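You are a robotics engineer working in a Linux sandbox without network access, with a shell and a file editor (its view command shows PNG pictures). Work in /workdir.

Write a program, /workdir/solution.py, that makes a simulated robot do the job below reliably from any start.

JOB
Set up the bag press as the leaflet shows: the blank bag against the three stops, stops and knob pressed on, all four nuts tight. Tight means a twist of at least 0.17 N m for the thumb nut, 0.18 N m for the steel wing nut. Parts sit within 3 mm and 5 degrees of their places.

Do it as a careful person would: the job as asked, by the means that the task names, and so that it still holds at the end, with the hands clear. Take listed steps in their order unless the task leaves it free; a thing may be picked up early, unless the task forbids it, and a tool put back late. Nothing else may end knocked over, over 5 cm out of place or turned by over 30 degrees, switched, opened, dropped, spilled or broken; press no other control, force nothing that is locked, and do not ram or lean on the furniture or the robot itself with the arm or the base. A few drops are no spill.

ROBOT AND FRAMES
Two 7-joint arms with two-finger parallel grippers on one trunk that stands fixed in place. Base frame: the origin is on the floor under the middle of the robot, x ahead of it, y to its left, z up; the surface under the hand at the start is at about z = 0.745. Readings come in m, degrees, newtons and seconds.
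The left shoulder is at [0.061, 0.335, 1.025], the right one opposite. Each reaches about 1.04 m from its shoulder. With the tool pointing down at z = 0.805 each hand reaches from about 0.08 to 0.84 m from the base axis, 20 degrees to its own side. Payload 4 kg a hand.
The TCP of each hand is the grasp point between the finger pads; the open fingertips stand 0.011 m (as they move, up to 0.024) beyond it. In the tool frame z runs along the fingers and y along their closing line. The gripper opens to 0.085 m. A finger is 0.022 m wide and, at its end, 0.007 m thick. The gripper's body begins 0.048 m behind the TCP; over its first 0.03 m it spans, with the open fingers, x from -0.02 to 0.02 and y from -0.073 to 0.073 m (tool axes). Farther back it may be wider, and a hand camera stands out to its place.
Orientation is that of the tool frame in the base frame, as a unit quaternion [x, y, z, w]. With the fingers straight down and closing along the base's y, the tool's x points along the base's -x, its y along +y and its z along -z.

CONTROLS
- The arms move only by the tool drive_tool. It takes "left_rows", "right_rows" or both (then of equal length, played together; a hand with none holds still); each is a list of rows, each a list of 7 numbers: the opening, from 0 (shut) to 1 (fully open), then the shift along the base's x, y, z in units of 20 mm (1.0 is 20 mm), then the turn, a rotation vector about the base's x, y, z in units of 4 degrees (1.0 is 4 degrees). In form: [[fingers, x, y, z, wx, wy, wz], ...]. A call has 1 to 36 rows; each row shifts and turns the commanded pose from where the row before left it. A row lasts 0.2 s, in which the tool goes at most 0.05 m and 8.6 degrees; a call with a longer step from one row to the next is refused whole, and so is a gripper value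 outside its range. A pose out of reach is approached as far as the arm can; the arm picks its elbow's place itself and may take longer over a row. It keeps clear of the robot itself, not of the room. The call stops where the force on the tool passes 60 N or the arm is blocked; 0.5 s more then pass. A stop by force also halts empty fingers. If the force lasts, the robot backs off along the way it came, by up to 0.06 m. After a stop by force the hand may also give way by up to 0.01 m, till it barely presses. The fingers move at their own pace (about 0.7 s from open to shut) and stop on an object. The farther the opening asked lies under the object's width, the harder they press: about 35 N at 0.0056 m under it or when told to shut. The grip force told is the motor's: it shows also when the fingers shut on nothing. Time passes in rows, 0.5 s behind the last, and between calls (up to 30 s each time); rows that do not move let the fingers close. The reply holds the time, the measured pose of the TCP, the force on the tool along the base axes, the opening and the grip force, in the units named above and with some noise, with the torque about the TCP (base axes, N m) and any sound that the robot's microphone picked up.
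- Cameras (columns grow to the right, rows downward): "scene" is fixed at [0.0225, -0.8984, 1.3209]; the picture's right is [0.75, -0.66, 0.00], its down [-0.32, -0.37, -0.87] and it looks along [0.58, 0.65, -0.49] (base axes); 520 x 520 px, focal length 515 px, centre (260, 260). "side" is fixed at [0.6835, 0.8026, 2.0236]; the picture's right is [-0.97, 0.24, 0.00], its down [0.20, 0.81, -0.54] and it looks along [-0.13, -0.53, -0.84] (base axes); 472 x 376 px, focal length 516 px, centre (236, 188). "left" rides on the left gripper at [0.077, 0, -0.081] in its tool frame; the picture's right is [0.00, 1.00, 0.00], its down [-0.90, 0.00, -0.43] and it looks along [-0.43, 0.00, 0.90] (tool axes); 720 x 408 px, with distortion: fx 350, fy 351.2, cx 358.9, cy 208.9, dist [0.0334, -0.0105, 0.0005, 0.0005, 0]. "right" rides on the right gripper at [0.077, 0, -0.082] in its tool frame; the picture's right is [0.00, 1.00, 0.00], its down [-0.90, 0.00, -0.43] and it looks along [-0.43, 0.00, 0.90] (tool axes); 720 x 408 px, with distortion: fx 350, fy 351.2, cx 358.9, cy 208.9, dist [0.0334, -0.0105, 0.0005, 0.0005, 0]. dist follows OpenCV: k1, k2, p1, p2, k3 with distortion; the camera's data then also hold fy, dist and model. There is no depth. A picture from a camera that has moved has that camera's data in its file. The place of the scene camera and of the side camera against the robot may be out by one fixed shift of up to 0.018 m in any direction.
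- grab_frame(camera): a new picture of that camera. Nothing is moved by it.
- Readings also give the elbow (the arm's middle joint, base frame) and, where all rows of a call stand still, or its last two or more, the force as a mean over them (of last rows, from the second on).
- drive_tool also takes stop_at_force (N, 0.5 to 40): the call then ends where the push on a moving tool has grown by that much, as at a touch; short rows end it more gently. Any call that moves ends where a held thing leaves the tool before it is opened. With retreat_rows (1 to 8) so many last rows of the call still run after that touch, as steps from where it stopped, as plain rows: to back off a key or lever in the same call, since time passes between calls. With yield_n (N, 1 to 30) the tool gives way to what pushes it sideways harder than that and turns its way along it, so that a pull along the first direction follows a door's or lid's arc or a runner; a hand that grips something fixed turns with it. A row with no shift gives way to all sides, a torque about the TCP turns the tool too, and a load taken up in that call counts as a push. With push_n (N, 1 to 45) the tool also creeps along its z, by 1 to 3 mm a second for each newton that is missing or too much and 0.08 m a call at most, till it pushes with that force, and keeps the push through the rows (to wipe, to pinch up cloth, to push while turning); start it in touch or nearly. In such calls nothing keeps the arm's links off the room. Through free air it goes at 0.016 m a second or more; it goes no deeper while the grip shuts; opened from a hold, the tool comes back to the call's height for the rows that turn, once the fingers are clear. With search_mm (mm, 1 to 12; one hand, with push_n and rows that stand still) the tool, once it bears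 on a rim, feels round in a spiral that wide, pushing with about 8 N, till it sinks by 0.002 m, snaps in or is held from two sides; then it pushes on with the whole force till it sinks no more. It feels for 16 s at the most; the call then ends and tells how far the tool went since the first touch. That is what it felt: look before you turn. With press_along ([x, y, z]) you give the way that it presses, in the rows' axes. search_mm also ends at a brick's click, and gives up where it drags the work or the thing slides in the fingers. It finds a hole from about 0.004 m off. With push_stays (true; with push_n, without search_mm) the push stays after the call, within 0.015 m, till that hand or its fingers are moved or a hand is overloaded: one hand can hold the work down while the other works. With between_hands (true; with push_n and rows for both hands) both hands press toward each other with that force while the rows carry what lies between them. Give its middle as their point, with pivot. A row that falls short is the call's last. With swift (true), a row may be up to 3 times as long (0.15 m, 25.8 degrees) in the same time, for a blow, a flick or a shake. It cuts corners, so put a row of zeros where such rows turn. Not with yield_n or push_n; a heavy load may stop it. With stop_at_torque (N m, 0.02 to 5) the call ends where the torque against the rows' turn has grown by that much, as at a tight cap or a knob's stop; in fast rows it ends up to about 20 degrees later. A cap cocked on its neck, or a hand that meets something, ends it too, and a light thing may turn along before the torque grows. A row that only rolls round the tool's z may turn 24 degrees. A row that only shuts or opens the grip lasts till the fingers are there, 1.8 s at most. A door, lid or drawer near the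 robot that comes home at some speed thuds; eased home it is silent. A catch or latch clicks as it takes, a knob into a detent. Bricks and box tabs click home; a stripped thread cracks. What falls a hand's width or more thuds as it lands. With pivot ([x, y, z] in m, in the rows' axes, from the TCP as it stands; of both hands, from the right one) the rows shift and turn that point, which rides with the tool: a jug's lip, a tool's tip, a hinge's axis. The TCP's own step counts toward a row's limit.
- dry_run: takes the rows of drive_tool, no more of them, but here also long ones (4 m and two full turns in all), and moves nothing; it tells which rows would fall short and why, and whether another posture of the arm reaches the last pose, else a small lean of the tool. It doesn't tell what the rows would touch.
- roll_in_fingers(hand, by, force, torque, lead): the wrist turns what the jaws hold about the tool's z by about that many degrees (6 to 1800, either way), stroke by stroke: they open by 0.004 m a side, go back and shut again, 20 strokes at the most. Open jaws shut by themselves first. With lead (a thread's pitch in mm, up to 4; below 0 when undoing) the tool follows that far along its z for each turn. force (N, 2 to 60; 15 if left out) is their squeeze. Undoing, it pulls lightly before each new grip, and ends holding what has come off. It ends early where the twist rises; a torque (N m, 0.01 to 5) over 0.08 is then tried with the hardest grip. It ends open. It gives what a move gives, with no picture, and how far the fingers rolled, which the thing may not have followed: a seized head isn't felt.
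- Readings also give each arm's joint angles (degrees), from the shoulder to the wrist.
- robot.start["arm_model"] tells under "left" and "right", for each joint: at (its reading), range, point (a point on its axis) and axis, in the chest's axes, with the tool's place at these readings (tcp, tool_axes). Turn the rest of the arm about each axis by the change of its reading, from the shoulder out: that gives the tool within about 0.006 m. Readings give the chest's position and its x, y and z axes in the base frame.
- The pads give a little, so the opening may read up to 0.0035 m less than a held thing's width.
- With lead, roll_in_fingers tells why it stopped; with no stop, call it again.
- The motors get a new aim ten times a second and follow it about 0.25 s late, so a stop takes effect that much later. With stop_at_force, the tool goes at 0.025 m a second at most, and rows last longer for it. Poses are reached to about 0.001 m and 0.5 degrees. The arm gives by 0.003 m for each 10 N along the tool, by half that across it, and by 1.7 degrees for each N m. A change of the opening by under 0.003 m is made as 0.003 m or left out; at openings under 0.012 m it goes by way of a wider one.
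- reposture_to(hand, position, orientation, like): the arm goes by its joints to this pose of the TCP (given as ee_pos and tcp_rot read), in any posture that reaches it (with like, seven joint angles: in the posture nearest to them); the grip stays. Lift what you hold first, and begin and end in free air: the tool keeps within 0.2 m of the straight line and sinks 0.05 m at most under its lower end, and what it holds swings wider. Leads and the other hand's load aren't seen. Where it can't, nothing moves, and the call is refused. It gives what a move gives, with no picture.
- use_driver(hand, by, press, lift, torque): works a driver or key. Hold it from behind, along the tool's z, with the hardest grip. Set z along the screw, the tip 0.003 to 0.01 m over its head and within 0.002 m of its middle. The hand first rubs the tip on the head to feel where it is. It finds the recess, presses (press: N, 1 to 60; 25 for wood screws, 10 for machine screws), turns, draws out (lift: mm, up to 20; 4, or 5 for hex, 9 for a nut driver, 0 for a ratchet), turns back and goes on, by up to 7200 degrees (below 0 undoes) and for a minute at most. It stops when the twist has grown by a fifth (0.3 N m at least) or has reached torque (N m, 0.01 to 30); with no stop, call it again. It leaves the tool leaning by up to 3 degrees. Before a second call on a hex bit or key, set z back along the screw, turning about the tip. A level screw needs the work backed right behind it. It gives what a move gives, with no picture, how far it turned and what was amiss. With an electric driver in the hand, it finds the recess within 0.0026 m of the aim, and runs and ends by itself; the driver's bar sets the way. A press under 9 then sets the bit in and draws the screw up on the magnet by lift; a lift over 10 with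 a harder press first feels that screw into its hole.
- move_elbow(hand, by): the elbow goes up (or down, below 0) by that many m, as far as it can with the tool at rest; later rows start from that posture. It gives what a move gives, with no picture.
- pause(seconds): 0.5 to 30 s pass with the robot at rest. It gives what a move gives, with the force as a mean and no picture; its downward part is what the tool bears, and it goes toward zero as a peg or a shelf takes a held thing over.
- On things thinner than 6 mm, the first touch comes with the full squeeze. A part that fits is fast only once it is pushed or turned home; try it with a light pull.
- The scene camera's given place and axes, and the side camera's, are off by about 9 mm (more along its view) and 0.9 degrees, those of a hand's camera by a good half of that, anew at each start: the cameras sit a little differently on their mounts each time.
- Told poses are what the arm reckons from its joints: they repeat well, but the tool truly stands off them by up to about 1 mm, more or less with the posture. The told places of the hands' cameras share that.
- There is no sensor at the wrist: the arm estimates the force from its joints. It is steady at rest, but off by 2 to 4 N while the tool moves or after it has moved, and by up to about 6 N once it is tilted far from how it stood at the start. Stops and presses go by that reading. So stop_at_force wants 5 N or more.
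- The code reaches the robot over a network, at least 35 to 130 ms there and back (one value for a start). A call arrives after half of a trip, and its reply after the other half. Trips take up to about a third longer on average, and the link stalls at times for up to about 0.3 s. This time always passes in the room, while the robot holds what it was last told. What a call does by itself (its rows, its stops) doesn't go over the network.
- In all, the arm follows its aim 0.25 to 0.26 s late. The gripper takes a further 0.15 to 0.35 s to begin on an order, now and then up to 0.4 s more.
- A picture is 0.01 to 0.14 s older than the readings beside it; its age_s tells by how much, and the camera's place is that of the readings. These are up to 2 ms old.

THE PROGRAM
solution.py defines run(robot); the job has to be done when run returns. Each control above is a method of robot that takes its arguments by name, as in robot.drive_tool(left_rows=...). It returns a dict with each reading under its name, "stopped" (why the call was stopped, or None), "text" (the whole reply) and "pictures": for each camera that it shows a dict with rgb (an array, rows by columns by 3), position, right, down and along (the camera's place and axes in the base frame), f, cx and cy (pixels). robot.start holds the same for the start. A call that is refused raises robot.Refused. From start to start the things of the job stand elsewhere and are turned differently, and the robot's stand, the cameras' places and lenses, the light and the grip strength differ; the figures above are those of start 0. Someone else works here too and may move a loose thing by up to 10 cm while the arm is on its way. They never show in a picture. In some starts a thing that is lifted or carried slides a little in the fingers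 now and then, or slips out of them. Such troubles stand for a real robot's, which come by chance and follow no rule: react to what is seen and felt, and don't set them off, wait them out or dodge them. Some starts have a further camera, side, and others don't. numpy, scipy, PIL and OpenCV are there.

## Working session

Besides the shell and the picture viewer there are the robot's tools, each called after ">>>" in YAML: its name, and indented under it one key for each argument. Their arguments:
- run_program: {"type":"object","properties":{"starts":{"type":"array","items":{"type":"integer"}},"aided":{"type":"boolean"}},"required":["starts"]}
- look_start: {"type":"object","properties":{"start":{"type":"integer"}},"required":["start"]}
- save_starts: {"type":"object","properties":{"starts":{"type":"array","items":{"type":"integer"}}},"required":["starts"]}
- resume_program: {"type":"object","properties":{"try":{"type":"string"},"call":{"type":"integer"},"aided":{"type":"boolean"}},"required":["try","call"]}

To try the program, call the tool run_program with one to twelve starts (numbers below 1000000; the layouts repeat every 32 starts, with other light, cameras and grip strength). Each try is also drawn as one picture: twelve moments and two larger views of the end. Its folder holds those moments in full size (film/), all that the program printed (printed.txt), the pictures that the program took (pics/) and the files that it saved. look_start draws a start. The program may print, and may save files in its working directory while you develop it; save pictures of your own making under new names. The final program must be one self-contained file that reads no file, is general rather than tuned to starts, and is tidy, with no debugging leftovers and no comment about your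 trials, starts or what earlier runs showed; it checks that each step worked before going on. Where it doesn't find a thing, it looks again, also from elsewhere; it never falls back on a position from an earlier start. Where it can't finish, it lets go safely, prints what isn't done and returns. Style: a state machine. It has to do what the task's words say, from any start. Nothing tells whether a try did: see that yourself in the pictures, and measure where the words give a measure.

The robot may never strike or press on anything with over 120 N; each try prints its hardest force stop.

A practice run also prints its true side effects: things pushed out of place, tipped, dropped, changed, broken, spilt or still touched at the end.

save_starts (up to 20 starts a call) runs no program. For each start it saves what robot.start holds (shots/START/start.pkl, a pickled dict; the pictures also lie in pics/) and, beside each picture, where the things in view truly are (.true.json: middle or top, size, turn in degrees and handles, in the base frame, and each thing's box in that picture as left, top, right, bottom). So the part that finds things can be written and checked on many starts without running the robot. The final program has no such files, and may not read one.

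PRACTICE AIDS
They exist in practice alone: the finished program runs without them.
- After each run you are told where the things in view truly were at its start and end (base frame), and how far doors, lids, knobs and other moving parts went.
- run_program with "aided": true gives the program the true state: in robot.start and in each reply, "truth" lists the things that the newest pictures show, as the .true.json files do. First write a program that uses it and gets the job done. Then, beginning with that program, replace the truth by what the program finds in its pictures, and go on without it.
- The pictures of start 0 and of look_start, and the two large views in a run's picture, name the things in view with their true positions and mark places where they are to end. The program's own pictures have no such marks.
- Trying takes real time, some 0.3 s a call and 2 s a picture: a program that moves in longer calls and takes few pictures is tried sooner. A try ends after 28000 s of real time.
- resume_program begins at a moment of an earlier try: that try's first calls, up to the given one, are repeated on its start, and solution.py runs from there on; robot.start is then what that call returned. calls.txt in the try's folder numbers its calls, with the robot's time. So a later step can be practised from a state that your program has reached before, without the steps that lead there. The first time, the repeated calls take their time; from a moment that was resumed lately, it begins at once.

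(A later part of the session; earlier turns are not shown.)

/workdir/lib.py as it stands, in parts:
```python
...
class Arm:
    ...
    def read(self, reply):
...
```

View /workdir/tmp/a.png

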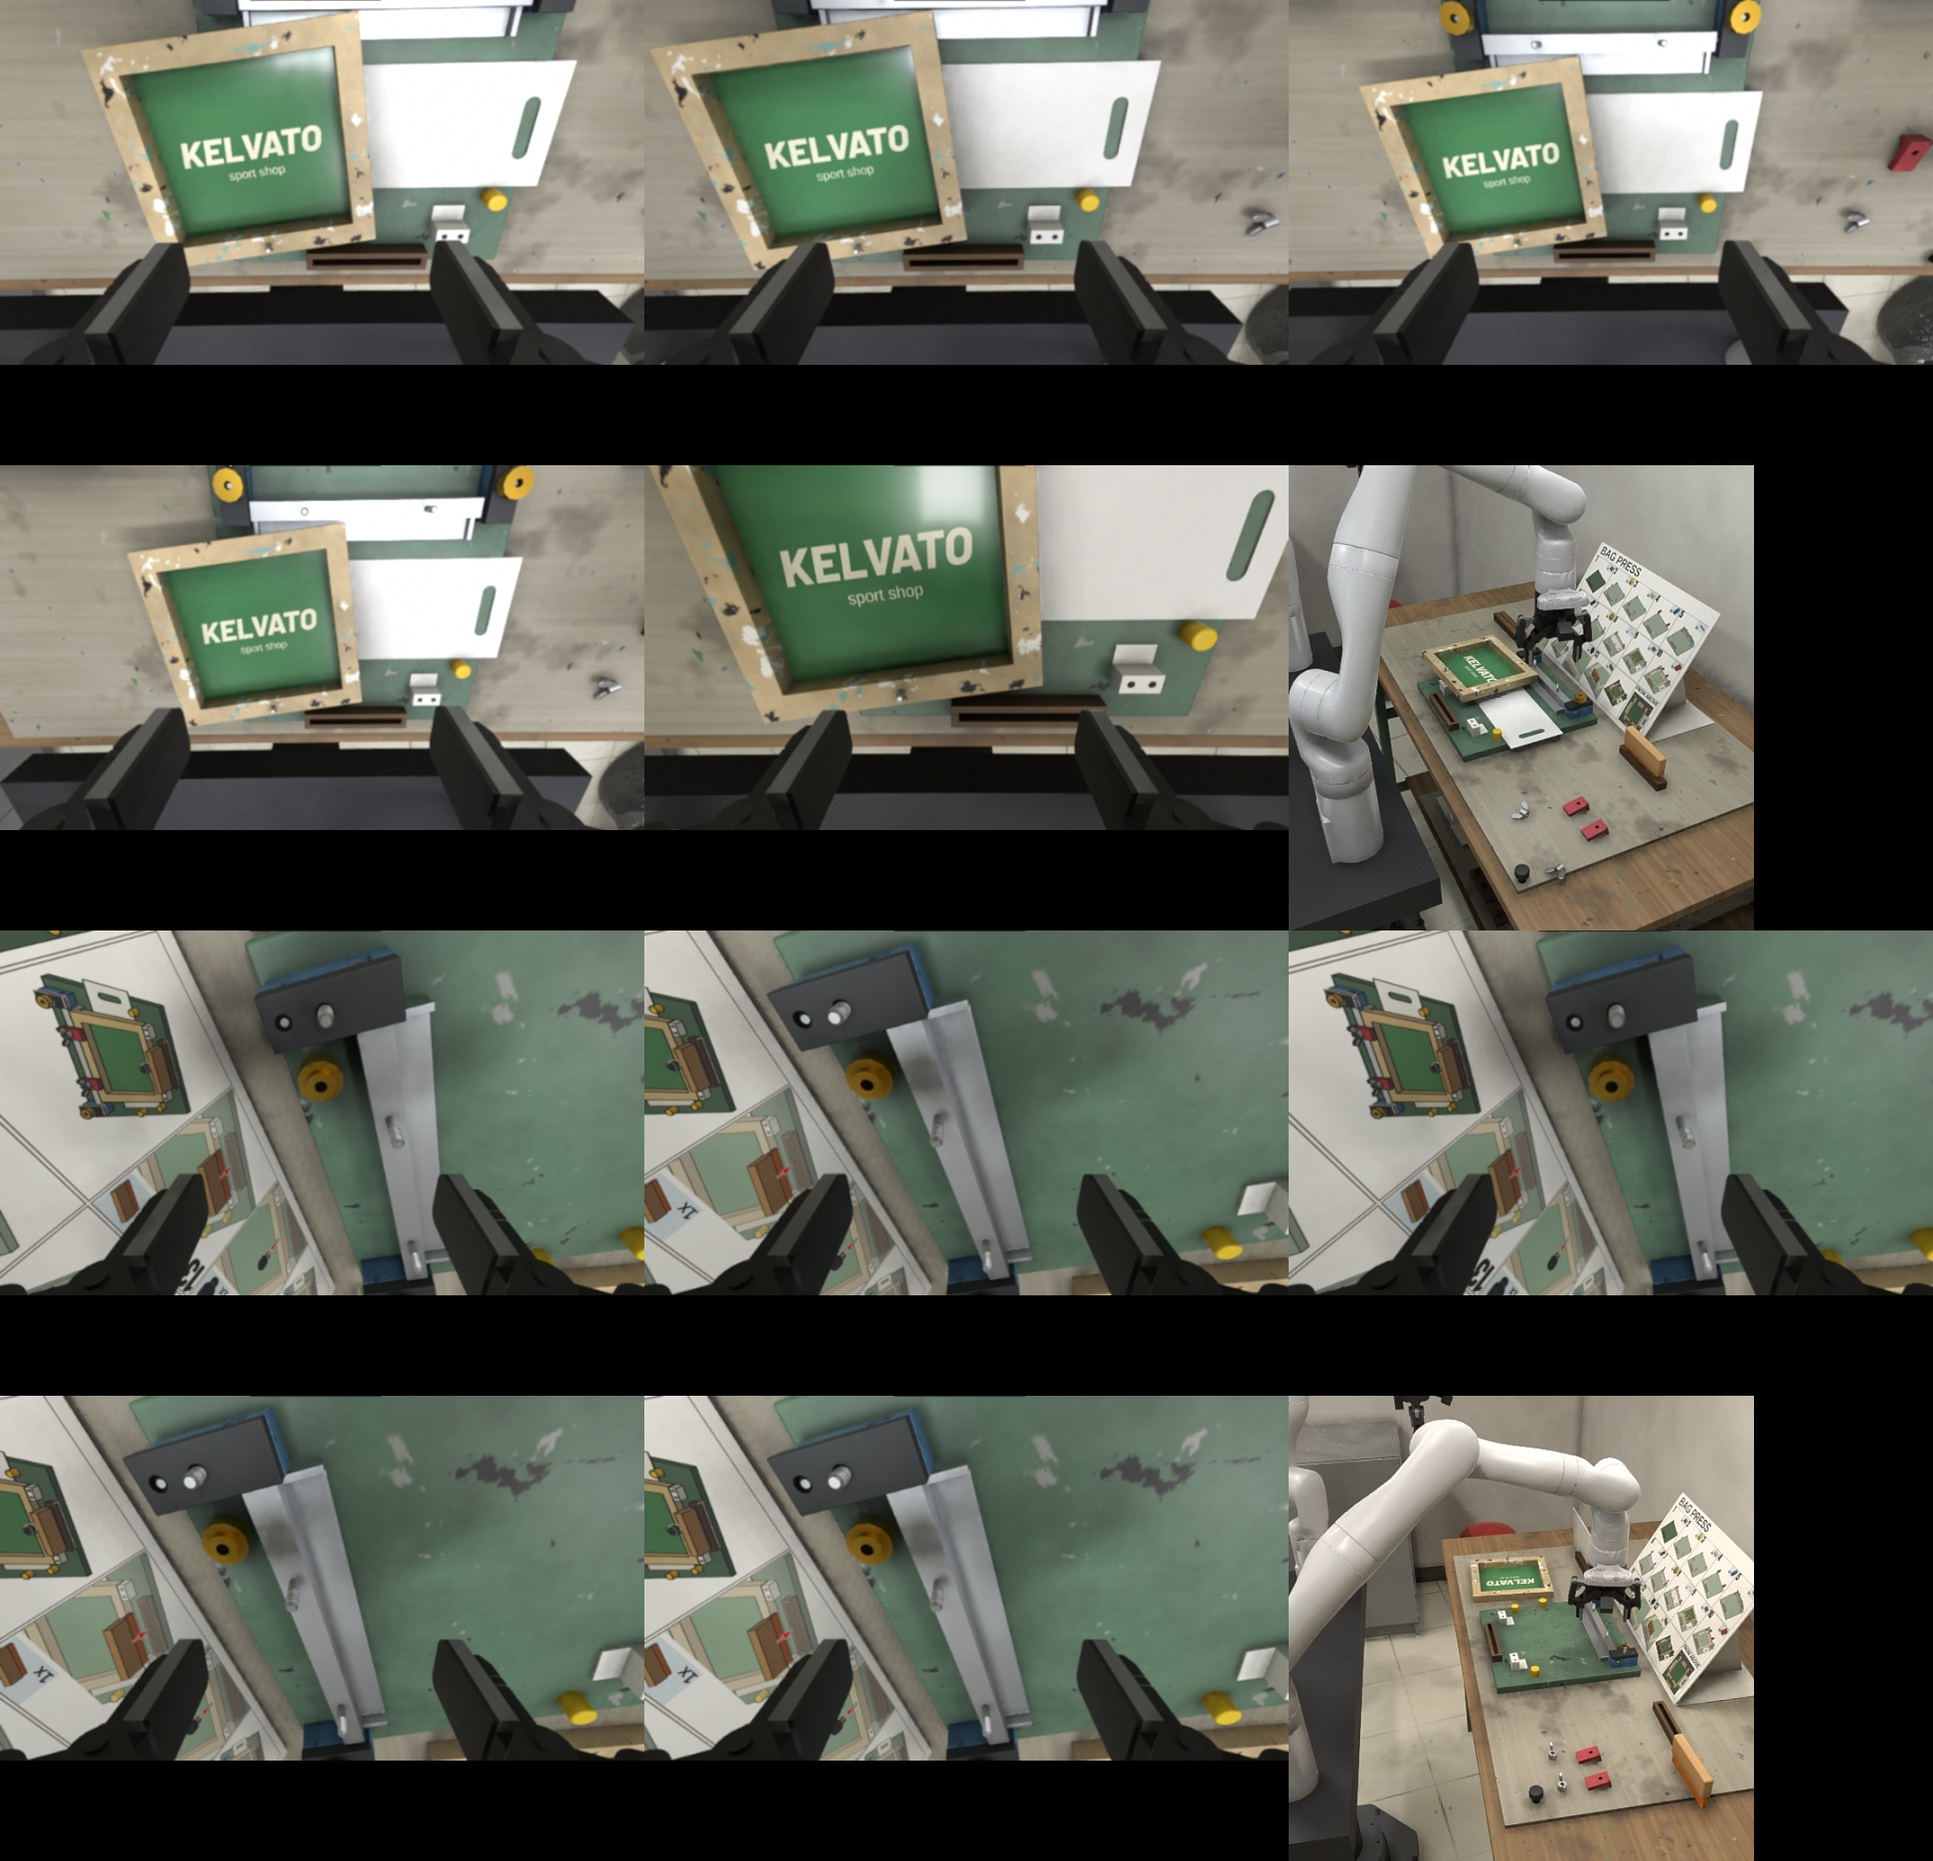

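```bash
cd /workdir; cat > tmp/t2.py <<'E'
import glob,re,numpy as np
for f in sorted(glob.glob('runs/03[3-8]*/log.txt')):
    L=open(f).read().split('\n')
    for i,l in enumerate(L):
        if l.startswith('   held'):
            n=[float(x) for x in re.findall(r'-?\d+\.?\d*',l)]
            if len(n)!=14: continue
            a,b,s=np.array(n[:6]),np.array(n[6:12]),n[12:]
            d=np.linalg.norm(a[:3]-b[:3])+0.3*abs(b[4])
            if s[1]>s[0]+0.1 and d>2:
                head=[x for x in L[i-4:i] if x.startswith('carry')]
                nxt=[x.strip()[:60] for x in L[i+1:i+22] if re.match(r'(set_down|   seat|   TROUBLE|   in place|   SLIP|choose)',x)]
                k=next((q for q,x in enumerate(nxt) if x.startswith('choose')),len(nxt))
                print(f[5:17],head[-1][6:22] if head else '',b[[0,2,4]],s,'|',' ; '.join(x[:38] for x in nxt[:k]))
E
./py tmp/t2.py
```

```text
034_start203 wing nut #106 t7 [ 3.3   -1.56   1.329] [0.295, 0.597] | set_down wing nut #108 t764 v11 right
034_start207 hinge bar #83 t7 [ 1.745  5.7   -0.552] [0.162, 0.721] | seat [0.58 -0.385 0.559] [0.089 0.124  ; in place [0.309 -0.135 3.0] [-0.708 -0
035_start230 rest #146 t277 v [-0.791  1.929  0.52 ] [0.592, 0.788] | seat [0.669 0.169 -0.055] [0.304 -0.23 ; in place [-0.067 0.945 -2.4] [0.08 -0.
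035_start230 screen #572 t115 [ 1.788  0.679 -0.192] [0.563, 0.807] | seat [-0.286 0.161 -3.4] [0.111 0.077  ; in place [0.066 -0.734 -1.89] [0.549 0
035_start230 knob #831 t1665  [-2.9  2.1 -4.6] [0.476, 0.667] | seat [0.617 -0.068 7.3] [0.246 0.107 0 ; seat [-1.683 1.632 -1.764] [0.537 -0.3 ; in place [-0.834 0.269 -0.18] [-0.788 
035_start230 squeegee #856 t1 [-0.64  -2.5    1.316] [0.379, 0.582] | seat [0.13 -0.702 1.114] [0.264 0.068  ; in place [-0.011 -0.234 -0.566] [1.162
035_start231 rest #135 t295 v [ 0.075  1.758 -0.179] [0.702, 0.82] | seat [-0.01 -0.444 0.553] [0.372 0.095 ; in place [0.717 -0.488 -0.81] [-0.322 
035_start231 rest #158 t338 v [-1.454  2.1   -0.068] [0.656, 0.838] | set_down rest #161 t349 v25 right
035_start231 thumb nut #330 t [1.757 2.5   0.064] [0.219, 0.802] | seat [-0.941 0.127 10.0] [-0.131 -0.10 ; seat [0.459 -2.3 5.4] [0.087 -1.142 0.
035_start231 knob #1288 t2624 [-1.664  1.745  0.449] [0.54, 0.687] | seat [0.19 0.114 9.1] [-0.031 0.112 -0 ; seat [0.59 0.914 -0.301] [0.058 -0.22  ; in place [-0.733 -0.544 -0.797] [0.086
035_start232 hinge block #167 [-0.234  1.4   -0.762] [0.634, 0.752] | seat [-0.002 0.796 40.0] [0.02 -0.059  ; seat [1.198 0.596 0.087] [-0.205 -0.17 ; in place [-0.671 0.45 -1.321] [0.189 -
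035_start232 hinge bar #229 t [ 3.2   -3.7   -0.197] [0.242, 0.609] | seat [-0.894 0.45 13.5] [0.222 0.178 - ; seat [-4.0 -2.9 7.5] [-1.402 -0.518 1. ; seat [-1.294 -2.6 1.044] [-2.9 0.092 0 ; in place [-0.5 -1.028 -1.354] [0.101 0
035_start233 rest #158 t306 v [-1.814  5.5   -2.4  ] [0.283, 0.655] | seat [-0.101 0.061 12.3] [-0.006 -0.19 ; seat [-2.3 0.761 -0.909] [-0.006 -1.45 ; in place [-0.063 0.272 -0.557] [0.095 
035_start233 hinge bar #225 t [-2.1   -2.8    0.327] [0.299, 0.564] | seat [0.515 -0.061 14.3] [-0.352 0.007 ; seat [-2.4 4.2 8.2] [0.944 -0.545 -1.5 ; seat [2.0 4.2 2.1] [1.511 -0.391 0.203 ; seat [0.515 4.4 1.771] [1.43 -0.809 -0 ; seat [2.2 4.2 0.471] [1.675 -0.556 0.1 ; in place [1.403 1.855 -0.389] [0.015 0
035_start233 jaw #621 t1226 v [-0.494  3.2    5.5  ] [0.469, 0.751] | seat [-0.362 0.287 0.258] [0.122 -0.27 ; in place [0.94 -0.597 0.588] [-0.434 -
035_start233 squeegee #883 t1 [-1.846 -3.3    1.699] [0.325, 0.599] | seat [0.07 -0.513 1.509] [-0.003 0.077 ; seat [-4.3 -2.7 0.209] [-0.492 -3.2 0. ; in place [0.189 -2.3 -0.665] [0.289 0.
035_start237 hinge bar #211 t [-1.368 -4.1    1.419] [0.345, 0.526] | seat [0.089 0.877 8.3] [0.063 -0.067 0 ; seat [0.789 0.677 3.6] [-0.18 0.983 0. ; seat [-1.711 1.877 3.5] [-0.583 -0.241 ; seat [0.689 4.9 2.3] [-0.994 1.615 -2. ; seat [-0.211 5.9 2.1] [-1.647 0.34 -2. ; TROUBLE it does not go down ; set_down hinge bar #221 t436 v40 left
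035_start240 stop #126 t260 v [-3.1  3.8  4.3] [0.474, 0.733] | set_down stop #129 t269 v17 left
035_start240 hinge block #228 [-0.802  2.3    2.8  ] [0.383, 0.768] | seat [0.162 0.509 24.5] [-0.009 -0.128 ; seat [-2.7 1.609 -1.599] [0.156 -0.586 ; in place [-2.8 0.739 -0.996] [0.211 -0
035_start240 hinge bar #335 t [ 6.5 -3.  -2.8] [0.269, 0.393] | seat [-0.438 -0.153 11.8] [-0.201 0.02 ; seat [-5.6 7.0 5.3] [0.282 -0.548 -2.9 ; TROUBLE it does not go down ; set_down hinge bar #342 t656 v67 left
035_start240 hinge bar #357 t [-0.694  5.6    0.346] [0.245, 0.708] | seat [0.634 0.349 -1.234] [0.197 -0.21 ; in place [-0.218 -0.211 -0.179] [-0.14
035_start240 knob #1178 t2613 [-1.832  5.4   -5.3  ] [0.284, 0.548] | seat [0.228 -0.28 8.1] [-0.223 -0.003  ; seat [-3.9 1.22 0.849] [-0.24 -0.363 - ; in place [-0.42 0.24 -1.119] [-0.06 -0
035_start242 rest #196 t363 v [-2.2    3.8   -1.775] [0.479, 0.725] | seat [0.616 0.494 12.7] [-0.116 0.17 0 ; seat [-2.2 0.894 -0.968] [-0.221 -0.51 ; in place [-0.961 -0.679 -1.847] [-0.10
035_start242 rest #375 t705 v [-3.     1.334 -1.552] [0.579, 0.741] | seat [-1.031 -0.152 -0.994] [-0.012 -0 ; in place [0.116 -0.35 -1.002] [-0.265 
035_start242 hinge block #403 [-0.533  2.     2.2  ] [0.403, 0.732] | seat [-0.351 0.673 24.8] [0.238 0.029  ; seat [-0.351 0.773 -1.433] [-0.002 0.2 ; in place [0.523 -0.504 -0.833] [-0.156
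035_start242 hinge bar #460 t [ 2.2    0.043 -1.644] [0.589, 0.798] | seat [-0.242 0.787 3.0] [-0.375 -0.081 ; seat [-0.242 2.4 -1.396] [1.102 0.852  ; in place [-0.069 1.386 -0.017] [0.316 
035_start242 keeper #506 t935 [-1.379  3.     2.   ] [0.516, 0.677] | seat [0.506 -0.569 17.3] [-0.112 -0.09 ; seat [-1.294 1.331 -1.815] [-0.34 0.70 ; in place [-0.213 -0.113 -0.763] [0.479
035_start242 jaw #854 t1755 v [-1.784  1.6   -0.57 ] [0.384, 0.5] | set_down jaw #856 t1756 v91 right
037_start257 hinge bar #234 t [-1.031 -3.6   -0.659] [0.328, 0.628] | seat [0.176 -0.201 14.2] [-0.341 0.005 ; seat [-2.9 2.6 7.9] [0.306 -0.368 -0.8 ; seat [-1.224 2.4 2.0] [1.204 -0.077 0. ; seat [0.876 1.199 1.935] [0.958 0.663  ; seat [-1.124 2.2 0.735] [0.391 -0.065  ; in place [-0.572 2.4 -0.192] [0.189 -0
037_start257 keeper #261 t487 [-0.309  2.1    2.6  ] [0.574, 0.799] | seat [-0.111 0.271 17.7] [-0.351 0.025 ; seat [-0.311 -0.529 0.908] [-0.465 0.9 ; in place [0.334 0.859 0.013] [0.399 -0
037_start257 keeper #284 t521 [-0.759  1.445  2.9  ] [0.584, 0.753] | seat [0.102 0.336 18.5] [-0.344 0.043  ; seat [-1.198 -1.864 -0.171] [-0.12 0.2 ; in place [-1.073 -1.478 -2.5] [-0.035 
037_start257 thumb nut #307 t [-2.3   -0.47   0.043] [0.119, 0.823] | seat [-0.365 0.634 6.1] [0.093 0.307 -
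037_start257 knob #848 t1617  [-1.359  1.858 -0.199] [0.451, 0.621] | seat [0.383 0.804 8.9] [-0.458 0.116 - ; seat [-1.317 -1.496 -0.301] [-0.229 -0 ; in place [-0.74 -0.277 -2.1] [-0.425 -
037_start257 squeegee #873 t1 [-0.883 -1.757  2.2  ] [0.294, 0.589] | seat [0.344 -0.874 1.182] [-0.031 0.23 ; in place [-0.007 0.223 -1.728] [0.513 
037_start261 stop #47 t116 v3 [ 0.109 -1.162  6.1  ] [0.45, 0.641] | seat [0.433 -0.576 3.4] [0.311 0.103 - ; in place [0.434 -0.137 -0.195] [-0.209
037_start261 stop #71 t148 v8 [-0.139 -0.102  6.9  ] [0.538, 0.661] | seat [-0.666 -0.986 2.6] [-0.003 -0.13 ; in place [-0.188 -0.089 -0.625] [0.099
037_start261 stop #95 t181 v1 [-1.086  0.642  7.   ] [0.52, 0.681] | seat [-1.103 -0.764 2.2] [-0.115 -0.03 ; in place [-0.651 0.085 -1.77] [-0.813 
037_start261 hinge bar #209 t [-1.017 -2.2    0.049] [0.523, 0.744] | seat [0.363 0.388 2.7] [0.179 0.06 -0. ; seat [-0.737 0.688 -3.4] [0.751 0.175  ; in place [1.31 0.112 -1.43] [0.407 0.5
037_start261 jaw #561 t1034 v [-0.83  -1.721 -0.783] [0.603, 0.752] | seat [0.607 0.022 21.6] [0.109 0.047 - ; seat [-1.993 -2.1 0.06] [-0.234 -0.412 ; in place [-0.027 -0.918 -1.382] [-0.02
037_start261 wing nut #623 t1 [-2.3   -0.702  0.604] [0.316, 0.562] | seat [0.179 0.238 13.8] [0.115 -0.031  ; seat [-1.621 -1.162 7.6] [0.23 -0.145 
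037_start261 squeegee #881 t1 [-0.035 -3.1    1.765] [0.322, 0.579] | seat [-0.288 -0.363 1.586] [0.063 -0.0 ; seat [-1.888 -2.2 0.486] [-0.018 -0.30 ; in place [-1.018 -1.212 -1.631] [0.9 0
037_start266 hinge block #196 [0.231 1.461 3.8  ] [0.464, 0.773] | TROUBLE the arm found no way ; set_down hinge block #205 t418 v34 rig
037_start266 keeper #328 t637 [ 0.632  1.102 -3.2  ] [0.636, 0.758] | seat [1.282 0.655 19.2] [-0.233 0.002  ; seat [-0.418 -1.045 1.428] [1.027 0.69 ; in place [-0.766 -0.289 2.3] [2.4 0.33
037_start268 rest #178 t345 v [0.018 1.73  0.527] [0.555, 0.704] | seat [0.593 0.712 13.7] [0.229 -0.114  ; seat [1.993 -0.388 -0.202] [-0.115 -0. ; in place [-0.771 0.508 -2.1] [-0.149 -
037_start268 rest #234 t430 v [-0.12   2.5    1.043] [0.595, 0.791] | seat [1.444 0.209 -2.3] [-0.007 -0.031 ; in place [0.324 0.197 -1.87] [-0.112 0
037_start268 hinge block #280 [-0.941  1.614 -0.071] [0.564, 0.795] | seat [0.452 -0.281 39.6] [-0.115 -0.13 ; seat [2.5 -1.181 -0.099] [-0.344 -0.24 ; in place [-0.512 -0.394 -1.239] [-0.21
037_start268 keeper #326 t588 [ 0.621  3.2   -1.378] [0.515, 0.671] | seat [0.976 -0.76 15.6] [0.344 0.018 0 ; seat [1.276 1.44 -3.5] [-0.105 -0.896  ; in place [-0.34 1.783 -0.67] [0.58 0.9
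037_start268 knob #901 t1767  [-0.382  2.2    0.742] [0.488, 0.673] | seat [0.928 0.043 -1.223] [-0.22 -0.20 ; in place [-0.262 0.266 -1.446] [0.065 
037_start270 stop #104 t215 v [-1.654  2.1    7.6  ] [0.518, 0.623] | seat [-0.827 0.514 0.134] [0.114 -0.16 ; in place [0.332 -0.371 -0.57] [-0.213 
037_start270 rest #128 t248 v [-1.351  3.5   -1.473] [0.276, 0.677] | seat [-1.049 0.893 -1.068] [-0.003 -0. ; in place [0.028 -0.011 -0.556] [-0.159
037_start270 hinge bar #272 t [ 0.76  -8.3    1.422] [0.215, 0.649] | seat [0.717 0.752 10.4] [-0.149 -0.075 ; seat [0.517 0.652 5.3] [0.916 -0.079 0 ; seat [1.417 1.052 -0.319] [0.424 -0.32 ; in place [0.18 0.452 0.042] [0.031 0.0
037_start270 keeper #295 t540 [2.1   0.39  0.428] [0.27, 0.741] | seat [-0.015 -0.273 19.6] [-0.059 -0.0 ; seat [1.785 1.827 0.684] [-3.5 -0.092  ; in place [0.028 -0.567 1.405] [-2.2 -0
037_start273 rest #148 t286 v [ 0.23   1.711 -0.252] [0.599, 0.754] | seat [0.536 -0.818 -0.102] [-0 0.004 - ; in place [-1.438 0.46 -2.4] [-0.235 0.
037_start273 rest #170 t324 v [-1.334  1.516 -0.893] [0.594, 0.714] | seat [-0.677 -0.386 0.261] [-0.025 -0. ; in place [0.38 0.642 -0.944] [-0.046 0
037_start273 hinge bar #237 t [ 1.126 -4.9    1.047] [0.252, 0.541] | seat [-0.088 0.164 12.6] [0.47 0.242 - ; seat [0.712 -3.3 6.3] [0.224 -0.333 -0 ; seat [-0.788 -3.7 1.006] [0.388 -0.152 ; in place [0.731 -2.2 -0.969] [0.019 0.
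038_start275 hinge bar #288 t [ 1.638 -2.6    1.131] [0.352, 0.591] | SLIP hinge bar [0.456 102.5 65.3] ; TROUBLE it slipped out of the fingers
038_start275 screen #624 t116 [1.58  0.597 0.209] [0.634, 0.828] | seat [-0.445 0.611 -1.17] [-0.001 0.01 ; in place [1.042 0.498 -1.042] [-0.037 
038_start275 wing nut #737 t1 [0.351 0.898 4.7  ] [0.444, 0.661] | set_down wing nut #740 t1334 v118 righ
038_start275 knob #1482 t3014 [-1.42   1.696 -0.613] [0.549, 0.744] | seat [-0.154 -0.224 -0.303] [-0.174 -0 ; in place [0.1 0.029 -1.231] [0.721 0.0
038_start278 stop #165 t336 v [-1.236  3.3   -1.847] [0.549, 0.753] | set_down stop #168 t343 v25 left
038_start278 hinge bar #292 t [ 0.951 -6.1    2.5  ] [0.222, 0.686] | seat [0.481 0.281 0.49] [0.13 -0.091 0 ; in place [-0.135 1.173 -0.246] [0.21 -
038_start278 screen #564 t106 [-1.074  4.2    0.565] [0.428, 0.814] | seat [-1.559 -1.19 -1.603] [-0.453 0.0 ; in place [0.711 0.513 -0.169] [0.225 -
038_start278 knob #1238 t2497 [-0.254  1.584  0.78 ] [0.607, 0.763] | seat [0.152 0.231 8.7] [0.297 0.202 0. ; seat [-2.8 -1.069 1.098] [0.039 -0.322 ; in place [-0.301 -0.726 -0.822] [-1.12
038_start280 stop #132 t278 v [-3.5   5.6   0.71] [0.455, 0.763] | set_down stop #134 t281 v21 right
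038_start280 hinge bar #407 t [ 0.409 -6.3   -0.194] [0.29, 0.682] | seat [0.073 -0.204 12.1] [0.077 -0.24  ; seat [-2.0 -1.804 6.7] [-1.386 -0.46 1 ; seat [1.573 -2.4 1.365] [-3.5 0.093 -0 ; in place [0.961 -2.2 0.134] [0.212 0.1
038_start280 knob #1452 t2838 [0.593 1.731 0.683] [0.533, 0.673] | seat [0.211 0.218 1.199] [0.199 -0.303 ; in place [-0.403 0.979 -0.973] [0.142 
038_start281 hinge bar #284 t [ 2.2   -8.3    0.084] [0.18, 0.76] | SLIP hinge bar [-0.296 103.0 62.7] ; TROUBLE it slipped out of the fingers
038_start282 hinge bar #324 t [ 1.335 -3.1   -0.045] [0.327, 0.689] | seat [0.183 -0.324 16.9] [-0.335 -0.08 ; seat [-0.017 -0.724 2.0] [-3.0 0.656 - ; seat [-0.417 2.6 2.5] [-3.0 1.099 0.93 ; in place [-0.093 1.607 0.554] [-0.297 
038_start282 thumb nut #653 t [-0.738  1.443  1.686] [0.653, 0.817] | seat [1.257 -0.055 5.6] [0.291 -0.16 0 ; in place [1.231 0.587 -0.21] [-0.658 -
038_start282 screen #747 t145 [-0.271 -1.565 -2.1  ] [0.641, 0.763] | seat [-1.099 -0.473 3.3] [-0.002 0.359 ; seat [-2.6 -3.3 -0.096] [-0.335 -1.591 ; in place [-0.185 -2.3 -0.597] [0.202 -
038_start282 squeegee #1984 t [-0.101 -1.9   -0.858] [0.391, 0.497] | seat [0.382 0.272 -0.69] [0.004 -0.164 ; in place [-0.629 -0.446 -0.427] [1.127
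038_start283 stop #88 t194 v1 [-0.64  -0.974  3.9  ] [0.525, 0.652] | seat [-0.084 -1.091 10.1] [-0.072 0.02 ; seat [-0.084 1.809 1.667] [-0 0.025 -0 ; in place [-0.446 0.44 -1.107] [-0.13 -
038_start283 rest #169 t330 v [-3.2    2.3    0.691] [0.514, 0.759] | seat [1.305 0.465 -2.1] [-0.117 0.118  ; in place [0.187 0.241 -0.937] [-0.061 
038_start283 hinge bar #325 t [-3.    -8.2    0.803] [0.086, 0.685] | seat [-0.419 0.675 4.4] [-0.155 -0.002 ; seat [0.281 3.1 -1.311] [0.25 -0.096 1 ; in place [0.85 1.48 -0.124] [0.093 -0.
038_start283 keeper #385 t720 [ 1.157 -2.5   -0.573] [0.449, 0.71] | seat [0.419 0.415 17.9] [-0.224 -0.044 ; seat [-2.2 1.515 -1.38] [-0.355 0.185  ; in place [-0.781 0.285 -0.396] [0.742 
038_start283 squeegee #801 t1 [-0.913 -2.4    0.417] [0.5, 0.608] | seat [0.509 0.905 14.4] [0.003 0.162 0 ; seat [-0.391 0.205 -2.6] [-1.293 0.324 ; in place [-0.119 0.346 -0.723] [0.203 
038_start284 rest #230 t483 v [-4.    5.   -0.38] [0.378, 0.908] | set_down rest #233 t492 v29 right
038_start284 hinge bar #350 t [-0.387 -2.9    0.529] [0.303, 0.687] | seat [0.716 0.236 -0.183] [0.3 0.09 -0 ; in place [1.946 0.696 -0.986] [-0.006 
038_start284 thumb nut #447 t [-2.1   0.   -0.99] [0.182, 0.729] | seat [-1.325 -0.697 5.7] [0.026 -0.078
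038_start284 thumb nut #636 t [-2.1    2.3    0.293] [0.612, 0.839] | set_down thumb nut #638 t1254 v95 righ
038_start284 thumb nut #652 t [ -5.3   4.7 -11.4] [0.487, 0.766] | seat [-0.374 -0.475 7.5] [-0.189 -0.01 ; TROUBLE the fingers did not shut on it
038_start284 screen #762 t158 [-0.802 -2.4   -0.223] [0.534, 0.843] | SLIP screen [-90.2 0.433 61.0] ; TROUBLE it meets something on its way  ; TROUBLE it slipped out of the fingers
038_start284 screen #790 t162 [-1.599  1.287 -0.081] [0.482, 0.805] | seat [-1.416 0.213 -2.2] [-0.23 0.195  ; in place [1.091 1.004 -1.342] [0.39 0.
038_start284 knob #1101 t2298 [-0.708  1.548  0.432] [0.497, 0.633] | seat [0.246 -0.219 1.099] [0.028 -0.10 ; in place [-0.257 0.396 -1.073] [0.064 
```

```bash
cd /workdir; cat src/b_shapes.py | sed -n 1,113p; cat src/c_arm.py
```

```text
# ---------------------------------------------------------------- the things, measured in mm

def pin(x, y, radius, top, foot=0.0, taper=1.2):
    return lathe([(radius, foot), (radius, top - 2.8), (radius - taper, top)], (x, y), 16)


def trough(length, width, height, inner_length, inner_width, y=0.0):
    a, b, c, d = length / 2, width / 2, inner_length / 2, inner_width / 2
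    return [box(-a, a, y - b, y - d, 0, height), box(-a, a, y + d, y + b, 0, height),
            box(-a, -c, y - d, y + d, 0, height), box(c, a, y - d, y + d, 0, height)]


def bores(places, bottom, top, radius):
    return [disc((x, y, z), normal, radius) for x, y in places for z, normal in ((top, Z), (bottom, -Z))]


# The plate's frame lies in the middle of its top: x to the robot's right, y away from the robot.
STOP_PINS = [(-135, 1.3), (-122, -68.2), (122, -68.2)]
REST_PLACES = [(-83, -103.7), (83, -103.7)]
HINGE_STUDS = [(-118, 121.8), (118, 121.8)]
SLOT_Y = -138
PLATE_PINS = ([pin(x, y, 3, 9.2) for x, y in STOP_PINS]
              + [pin(x + dx, y, 2.55, 14.4) for x, y in REST_PLACES for dx in (-8, 8)]
              + [pin(x, y, 2.8, 40.2, taper=0.8) for x, y in HINGE_STUDS] + [pin(x, y + 17, 3, 27.8) for x, y in HINGE_STUDS])
PLATE_BODY = [box(-146, 146, -150.4, 150.4, -18, 0)] + trough(126, 22, 18, 114, 8.6, SLOT_Y)
PLATE_SHAPE = Shape(PLATE_BODY, step=3)
PINS_SHAPE = Shape(PLATE_PINS, step=2)
WHOLE_PLATE_SHAPE = Shape(PLATE_BODY + PLATE_PINS, step=3)

WING = [(6, 3.9), (14.5, 8.6), (19.7, 18), (17, 23), (10, 21), (5.7, 12)]
BAR_STUDS = [(-55, 8), (55, 8)]
BAR_PINS = [pin(x, y, 2.8, 44, 22, 0.8) for x, y in BAR_STUDS]
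SCREEN_PINS = [pin(0, -85, 3, 29, 20)]

STOP_SHAPE = Shape([lathe([(9, 0), (9, 18)])], [disc((0, 0, 0), -Z, 3)], fillet=1.45)
THREE_STOPS_SHAPE = Shape([lathe([(9, 0), (9, 18)], xy) for xy in STOP_PINS], fillet=1.45)
REST_SHAPE = Shape([box(-16, 16, -8, 8, 0, 22), box(-16, 16, 8, 25, 0, 3)], bores([(-8, 0), (8, 0)], 0, 22, 2.9), fillet=0.2)
BLOCK_SHAPE = Shape([box(-11.9, 11.9, -11.8, 25.3, 0, 21), box(-11.9, 11.9, -21.2, -11.8, 0, 9.3),
                     box(-11.9, 11.9, -30.5, -21.2, 0, 21)], bores([(0, 0), (0, 17.3)], 0, 21, 3.4), fillet=0.3)
KEEPER_SHAPE = Shape([box(-11.8, 11.8, -30.6, 25.1, 0, 9)], bores([(0, 0), (0, 17.3)], 0, 9, 3.5), fillet=0.4)
THUMB_NUT_SHAPE = Shape([lathe([(11.8, 5.2), (11.8, 16)]), lathe([(6, 0), (6, 5.2)])], bores([(0, 0)], 0, 16, 3.1))
JAW_SHAPE = Shape([box(-12, 12, -26, 14, 0, 8.3), box(-12, 12, 8.6, 14, -8.3, 0)], bores([(0, 0)], 0, 8.3, 3.3))
WING_NUT_SHAPE = Shape([lathe([(7.5, 0), (7.5, 12)]), slab(WING, -1.7, 1.7), slab([(-x, z) for x, z in WING], -1.7, 1.7)],
                       bores([(0, 0)], 0, 12, 3))
KNOB_SHAPE = Shape([lathe([(10, 12), (12, 14), (12, 23.7), (11.3, 25.3), (9.7, 26)]), lathe([(7, 0), (7, 12)])],
                   [disc((0, 0, 0), -Z, 3)])
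BAR_SHAPE = Shape([box(-105, 105, 0, 16, 0, 22), box(-105, 105, -20, 0, 0, 3), box(-105, -101, -20, 0, 3, 12),
                   box(101, 105, -20, 0, 3, 12), lathe([(3, -129), (3, 129)], (8.3, 13.8), 16, (1, 2, 0))] + BAR_PINS, step=2.5)
SCREEN_SHAPE = Shape(trough(200, 190, 20, 160, 150) + [box(-80, 80, -75, 75, 0, 0.5)] + SCREEN_PINS, step=3)
SQUEEGEE_SHAPE = Shape([box(-55, 55, -8.6, 8.6, 26, 65.6), box(-56, 56, -3, 3, 0, 26)], step=2.5)
BAG_SHAPE = Shape([box(-145, 112.3, -57.5, 57.5, 0, 1), box(125.6, 145, -57.5, 57.5, 0, 1),
                   box(112.3, 125.6, -57.5, -27.5, 0, 1), box(112.3, 125.6, 27.5, 57.5, 0, 1)], step=3)
HOLDER_SHAPE = Shape(trough(128, 22, 17, 116, 8.4), step=2.5)
BAG_STAND_SHAPE = Shape([box(-70, 70, -10.6, 10.6, 0, 21)], step=2.5)
MAT_SHAPE = Shape([box(-468.5, 468.5, -282.5, 282.5, -9, 0)], step=8)
LEAFLET_SHAPE = Shape([np.array([(x, y + dy, z) for x in (-210, 210) for y, z in ((0, 3), (148, 259)) for dy in (0, 1)])], step=6)
EASEL_SHAPE = Shape([np.array([(x, y, z) for x in (-210, 210) for y, z in ((-2, 0), (148, 260), (200, 260), (200, 0))])], step=6)

# The hand, in the tool's frame.
DOWN = np.diag([1.0, -1.0, -1.0])
FULL_OPENING = 0.085
CAMERA_PLACE = np.array([0.077, 0, -0.081])
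SHOULDER = np.array([0.061, 0.335, 1.025])
UPPER_ARM, FOREARM, WRIST_BEHIND = 0.42, 0.3143, 0.3095
GIVE_PER_NEWTON = 0.75 * MM
PALM = [(-19, 19, -42, 42, -100, -47), (-38, 38, -38, 38, -330, -98), (35, 101, -15, 15, -122, -80),
        (-55, -30, -15, 15, -122, -80), (35, 83, -50, 50, -165, -139), (-55, 55, -55, 55, -365, -255)]


def fingertip(opening):
    """How far the fingertips stand beyond the TCP."""
    return (np.sqrt(57.2 ** 2 - (opening / MM / 2 - 6.5) ** 2) - 33.0) * MM


def hand_boxes(opening, least=None):
    """Boxes (x0, x1, y0, y1, z0, z1) round the hand as it shuts from this opening to the least: fingers first."""
    least = opening if least is None else least
    f, g, tip = least / MM / 2, opening / MM / 2, fingertip(least) / MM
    half = [(-7.5, 7.5, f, g + 6.5, tip - 38, tip), (-11, 11, f, g + 6.5, tip - 38, tip - 2),
            (-10, 10, g + 6.5, g + 13.5, tip - 38, tip - 6.5), (-19, 19, f - 2, g + 34, -100, tip - 36),
            (-14, 14, 0, max(68, g + 34), -100, tip - 62)]
    mirrored = [[b, (b[0], b[1], -b[3], -b[2], b[4], b[5])] for b in half]
    return np.array([b for pair in mirrored for b in pair] + PALM) * MM


def box_corners(boxes):
    return boxes[:, list(itertools.product((0, 1), (2, 3), (4, 5)))].reshape(-1, 3)


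def box_gaps(points, boxes):
    """How far each point lies outside the nearest box."""
    points = points[..., None, :]
    outside = np.maximum(np.maximum(boxes[:, 0::2] - points, points - boxes[:, 1::2]), 0)
    return np.sqrt((outside * outside).sum(-1).min(-1))


@functools.cache
def pad_shape(opening_mm):
    """Both finger pads: a carrier with a layer of rubber on it."""
    g, tip = opening_mm / 2, fingertip(opening_mm * MM) / MM
    edge = [(6.35 + 4.65 * np.cos(a), tip - 4.65 + 4.65 * np.sin(a)) for a in np.linspace(0, np.pi / 2, 5)] + [(11, tip - 37.1)]
    edge += [(-x, z) for x, z in edge]
    return Shape([slab(edge, side * (g + inner), side * (g + outer))
                  for side in (1, -1) for inner, outer in ((0.1, 1.45), (1.65, 6.65))])


@functools.cache
def finger_shape(opening_mm):
    """All of the fingers that the hand's own camera can see."""
    boxes = hand_boxes(opening_mm * MM)[4:8] / MM
    return Shape([p / MM for p in pad_shape(opening_mm).pieces] + [box(*b) for b in boxes], step=20)


# ---------------------------------------------------------------- the arms

def tool_rotation(yaw, lean=(0, 0, 0)):
    """The tool pointing down with its camera toward the yaw, then leant by a level rotation vector."""
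    return Rotation.from_rotvec(lean, degrees=True).as_matrix() @ turn(Z, yaw) @ DOWN


def yaw_and_lean(R):
    lean = unit(np.cross(-Z, R[:, 2])) * angle_between(-Z, R[:, 2])
    return heading(Rotation.from_rotvec(lean, degrees=True).inv().apply(R[:, 0])), lean


def distance(a, b):
    """One figure for how far two poses lie apart: a degree counts as a millimetre."""
    return np.linalg.norm(a.p - b.p) + np.linalg.norm(rotation_vector(a.R @ b.R.T)) * MM


class Arm:
    """One arm with its gripper and its camera."""

    def __init__(self, robot, side):
        self.robot, self.side = robot, side
        self.outward = -Y if side == "right" else Y
        self.shoulder = SHOULDER * (1, self.outward[1], 1)
        self.easy_spot = 0.75 * self.shoulder + 0.45 * X
        self.news = ""
        self.read(robot.start)
        self.aim, self.yaw = self.pose, yaw_and_lean(self.pose.R)[0]
        self.asked_opening = self.opening
        self.told_camera = self.pose.inv @ View(robot.start["pictures"][side]).told
        self.mount, self.grey = Pose(), np.ones(3)
        self.missed = []

    def read(self, reply):
        def value(name):
            return np.array(reply[f"{self.side}_{name}"], float)

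        self.reply = reply
        self.news += reply.get("text") or ""
        self.pose = Pose(value("ee_pos"), Rotation.from_quat(value("tcp_rot")).as_matrix())
        self.opening, self.force, self.torque = float(value("opening")), value("contact_force"), value("ft_torque")
        self.elbow = value("elbow")

    def posture(self, p, R):
        """With the elbow upright: the wrist's distance from the shoulder, and its twist, bend and winding."""
        def signed(a, b, about):
            return np.degrees(np.arctan2((np.cross(a, b) * about).sum(-1), (a * b).sum(-1)))

        along = R[..., 2]
        reach = p - WRIST_BEHIND * along - self.shoulder
        span = np.linalg.norm(reach, axis=-1, keepdims=True)
        elbow_axis = unit(np.cross(Z, reach))
        cosine = np.clip((span ** 2 + FOREARM ** 2 - UPPER_ARM ** 2) / (2 * span * FOREARM), -1, 1)
        forearm = (cosine * reach - np.sqrt(1 - cosine ** 2) * np.cross(reach, elbow_axis)) / span
        hinge = unit(np.cross(forearm, along))
        return span[..., 0], signed(elbow_axis, hinge, forearm), signed(forearm, along, hinge), signed(hinge, -R[..., 1], -along)

    def strain(self, p, R):
        """How awkward these poses are for the arm: 0 where it is at ease, infinite out of its reach."""
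        span, twist, bend, wind = self.posture(p, R)
        strain = (ramp(span, 0.7, 0.726) + ramp(span, 0.3, 0.255) + 2 * ramp(bend, 22, 8) + ramp(bend, 100, 112)
                  + ramp(np.abs(twist), 60, 115) + 0.3 * ramp(np.abs(wind), 90, 155) + 2 * ramp(np.abs(wind), 155, 180))
        for pose in self.missed:
            strain = strain + 8 * (np.linalg.norm(p - pose.p, axis=-1) < 0.06) * ((R * pose.R).sum((-2, -1)) > 2.7)
        apart = np.linalg.norm((p - WRIST_BEHIND * R[..., 2] - self.shoulder * (1, -1, 1))[..., :2], axis=-1)
        return np.where((span > 0.255) & (span < 0.726) & (bend < 112) & (np.abs(twist) < 115) & (apart > 0.21), strain, np.inf)

    def winding(self, pose, yaw):
        """How far the wrist is wound at this pose with this unwrapped yaw."""
        plain = yaw - heading(pose.p - WRIST_BEHIND * pose.R[:, 2] - self.shoulder)
        return plain + np.clip(wrap(self.posture(pose.p, pose.R)[3] - plain), -60, 60)

    def course(self, waypoints, pace=0.045, swing=8.0):
        """Poses from the aim through the waypoints, a row apart, each with its unwrapped yaw."""
        here, yaw = self.aim, self.yaw
        steps = []
        for there in waypoints:
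            lean = yaw_and_lean(here.R)[1]
            new_yaw, new_lean = yaw_and_lean(there.R)
            new_yaw = yaw + wrap(new_yaw - yaw)
            if np.linalg.norm(there.p - here.p) > 0.1 or abs(new_yaw - yaw) > 20:
                new_yaw -= 360 * round(self.winding(there, new_yaw) / 360)
            sweep = abs(new_yaw - yaw) + np.linalg.norm(new_lean - lean)
            count = int(np.ceil(max(np.linalg.norm(there.p - here.p) / pace, sweep / swing, 1e-6)))
            for s in np.arange(1, count + 1) / count:
                part_yaw = yaw + s * (new_yaw - yaw)
                steps.append((Pose(here.p + s * (there.p - here.p), tool_rotation(part_yaw, lean + s * (new_lean - lean))), part_yaw))
            here, yaw = there, new_yaw
        return steps

    def rows(self, poses):
        return [[float(np.clip(self.asked_opening / FULL_OPENING, 0, 1)), *((b.p - a.p) / 0.02).tolist(),
                 *(rotation_vector(b.R @ a.R.T) / 4).tolist()] for a, b in zip([self.aim] + poses, poses)]

    def drive(self, rows, **options):
        self.read(self.robot.drive_tool(**{f"{self.side}_rows": rows}, **options))
        return self.reply["stopped"]

    def take_pose_as_aim(self):
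        """After a call that ended elsewhere than planned: the last joint tells which way the wrist is wound."""
        self.aim, self.yaw = self.pose, yaw_and_lean(self.pose.R)[0]
        wound = -self.outward[1] * self.reply[f"{self.side}_joint angles"][6]
        self.yaw += 360 * round((wound - self.winding(self.pose, self.yaw)) / 360)

    def move(self, *waypoints, opening=None, pace=0.045, swing=8.0, **options):
        """Goes through the waypoints; tells whether nothing stopped it.  The aim follows the robot's commanded pose."""
        if opening is not None:
            self.asked_opening = opening
        steps = self.course(waypoints, pace, swing)
        for first in range(0, len(steps), 36):
            poses = [pose for pose, _ in steps[first:first + 36]]
            stopped = self.drive(self.rows(poses), **options)
            if stopped and "row's line" in stopped and "stop_at_force" in options:
                along = unit(poses[-1].p - ([self.aim] + poses)[-2].p)
                self.aim = poses[-1].shifted(along * (along @ (self.pose.p - poses[-1].p)))
                return False
            if stopped or "now the measured one" in self.reply["text"]:
                self.take_pose_as_aim()
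                return False
            self.aim, self.yaw = steps[first + len(poses) - 1]
        log_miss(self)  #DEV
        return True

    def trim(self):
        """In free air, takes up half of what the aim and the measured pose have drifted apart."""
        half_turn = Rotation.from_rotvec(rotation_vector(self.pose.R @ self.aim.R.T) / 2, degrees=True).as_matrix()
        self.aim = Pose((self.aim.p + self.pose.p) / 2, half_turn @ self.aim.R)

    def set_opening(self, opening):
        self.asked_opening = opening
        if self.drive(self.rows([self.aim])) and "now the measured one" in self.reply["text"]:
            self.take_pose_as_aim()

    def let_go(self, opening):
        """Opens the fingers; tells the twist about the upright that they bore till then."""
        twist = self.torque[2]
        self.set_opening(opening)
        return twist - self.torque[2]

    def feel_down(self, force):
        """Presses down, feels round in a spiral where it bears on a rim, and eases off a push that stays."""
        self.drive(self.rows([self.aim] * 2), push_n=force, search_mm=4, press_along=[0, 0, -1])
        self.take_pose_as_aim()
        if not self.reply["stopped"] and np.linalg.norm(self.force) > 5:
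            self.aim = self.pose.shifted(-GIVE_PER_NEWTON * self.force)
            self.move(self.pose, pace=0.004)

    def raise_elbow(self):
        """Brings the elbow back upright if it has swung aside."""
        reach = self.pose.p - WRIST_BEHIND * self.pose.R[:, 2] - self.shoulder
        along = unit(reach)
        bulge = self.elbow - self.shoulder - along * (along @ (self.elbow - self.shoulder))
        upright = unit(Z - along * along[2]) * np.linalg.norm(bulge)
        if angle_between(bulge, upright) > 25 and upright[2] - bulge[2] > 0.012:
            self.read(self.robot.move_elbow(hand=self.side, by=float(upright[2] - bulge[2])))
            self.take_pose_as_aim()

    def unwind(self):
        """From free air, goes by its joints to an easy posture high over the bench."""
        home = Pose(self.shoulder + (0.36, 0, 0.09), DOWN)
        self.read(self.robot.reposture_to(hand=self.side, position=home.p.tolist(), like=[0, 15, 0, 85, 0, 80, 0],
                                          orientation=Rotation.from_matrix(home.R).as_quat().tolist()))
        self.aim, self.yaw = home, 0.0

    def picture(self):
        """A picture is older than the camera's place that comes with it, so the arm is given time to come to rest."""
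        time.sleep(0.3)
        return self.robot.grab_frame(camera=self.side)["pictures"][self.side]

    def view(self, picture, opening=None):
        view = View(picture, self.mount, self.grey)
        view.hand = view.told @ self.told_camera.inv
        view.blockers = [(finger_shape(round((opening or self.opening) / MM)), view.hand, 0.6 * MM)]
        return view

    def look(self):
        return self.view(self.picture())
```

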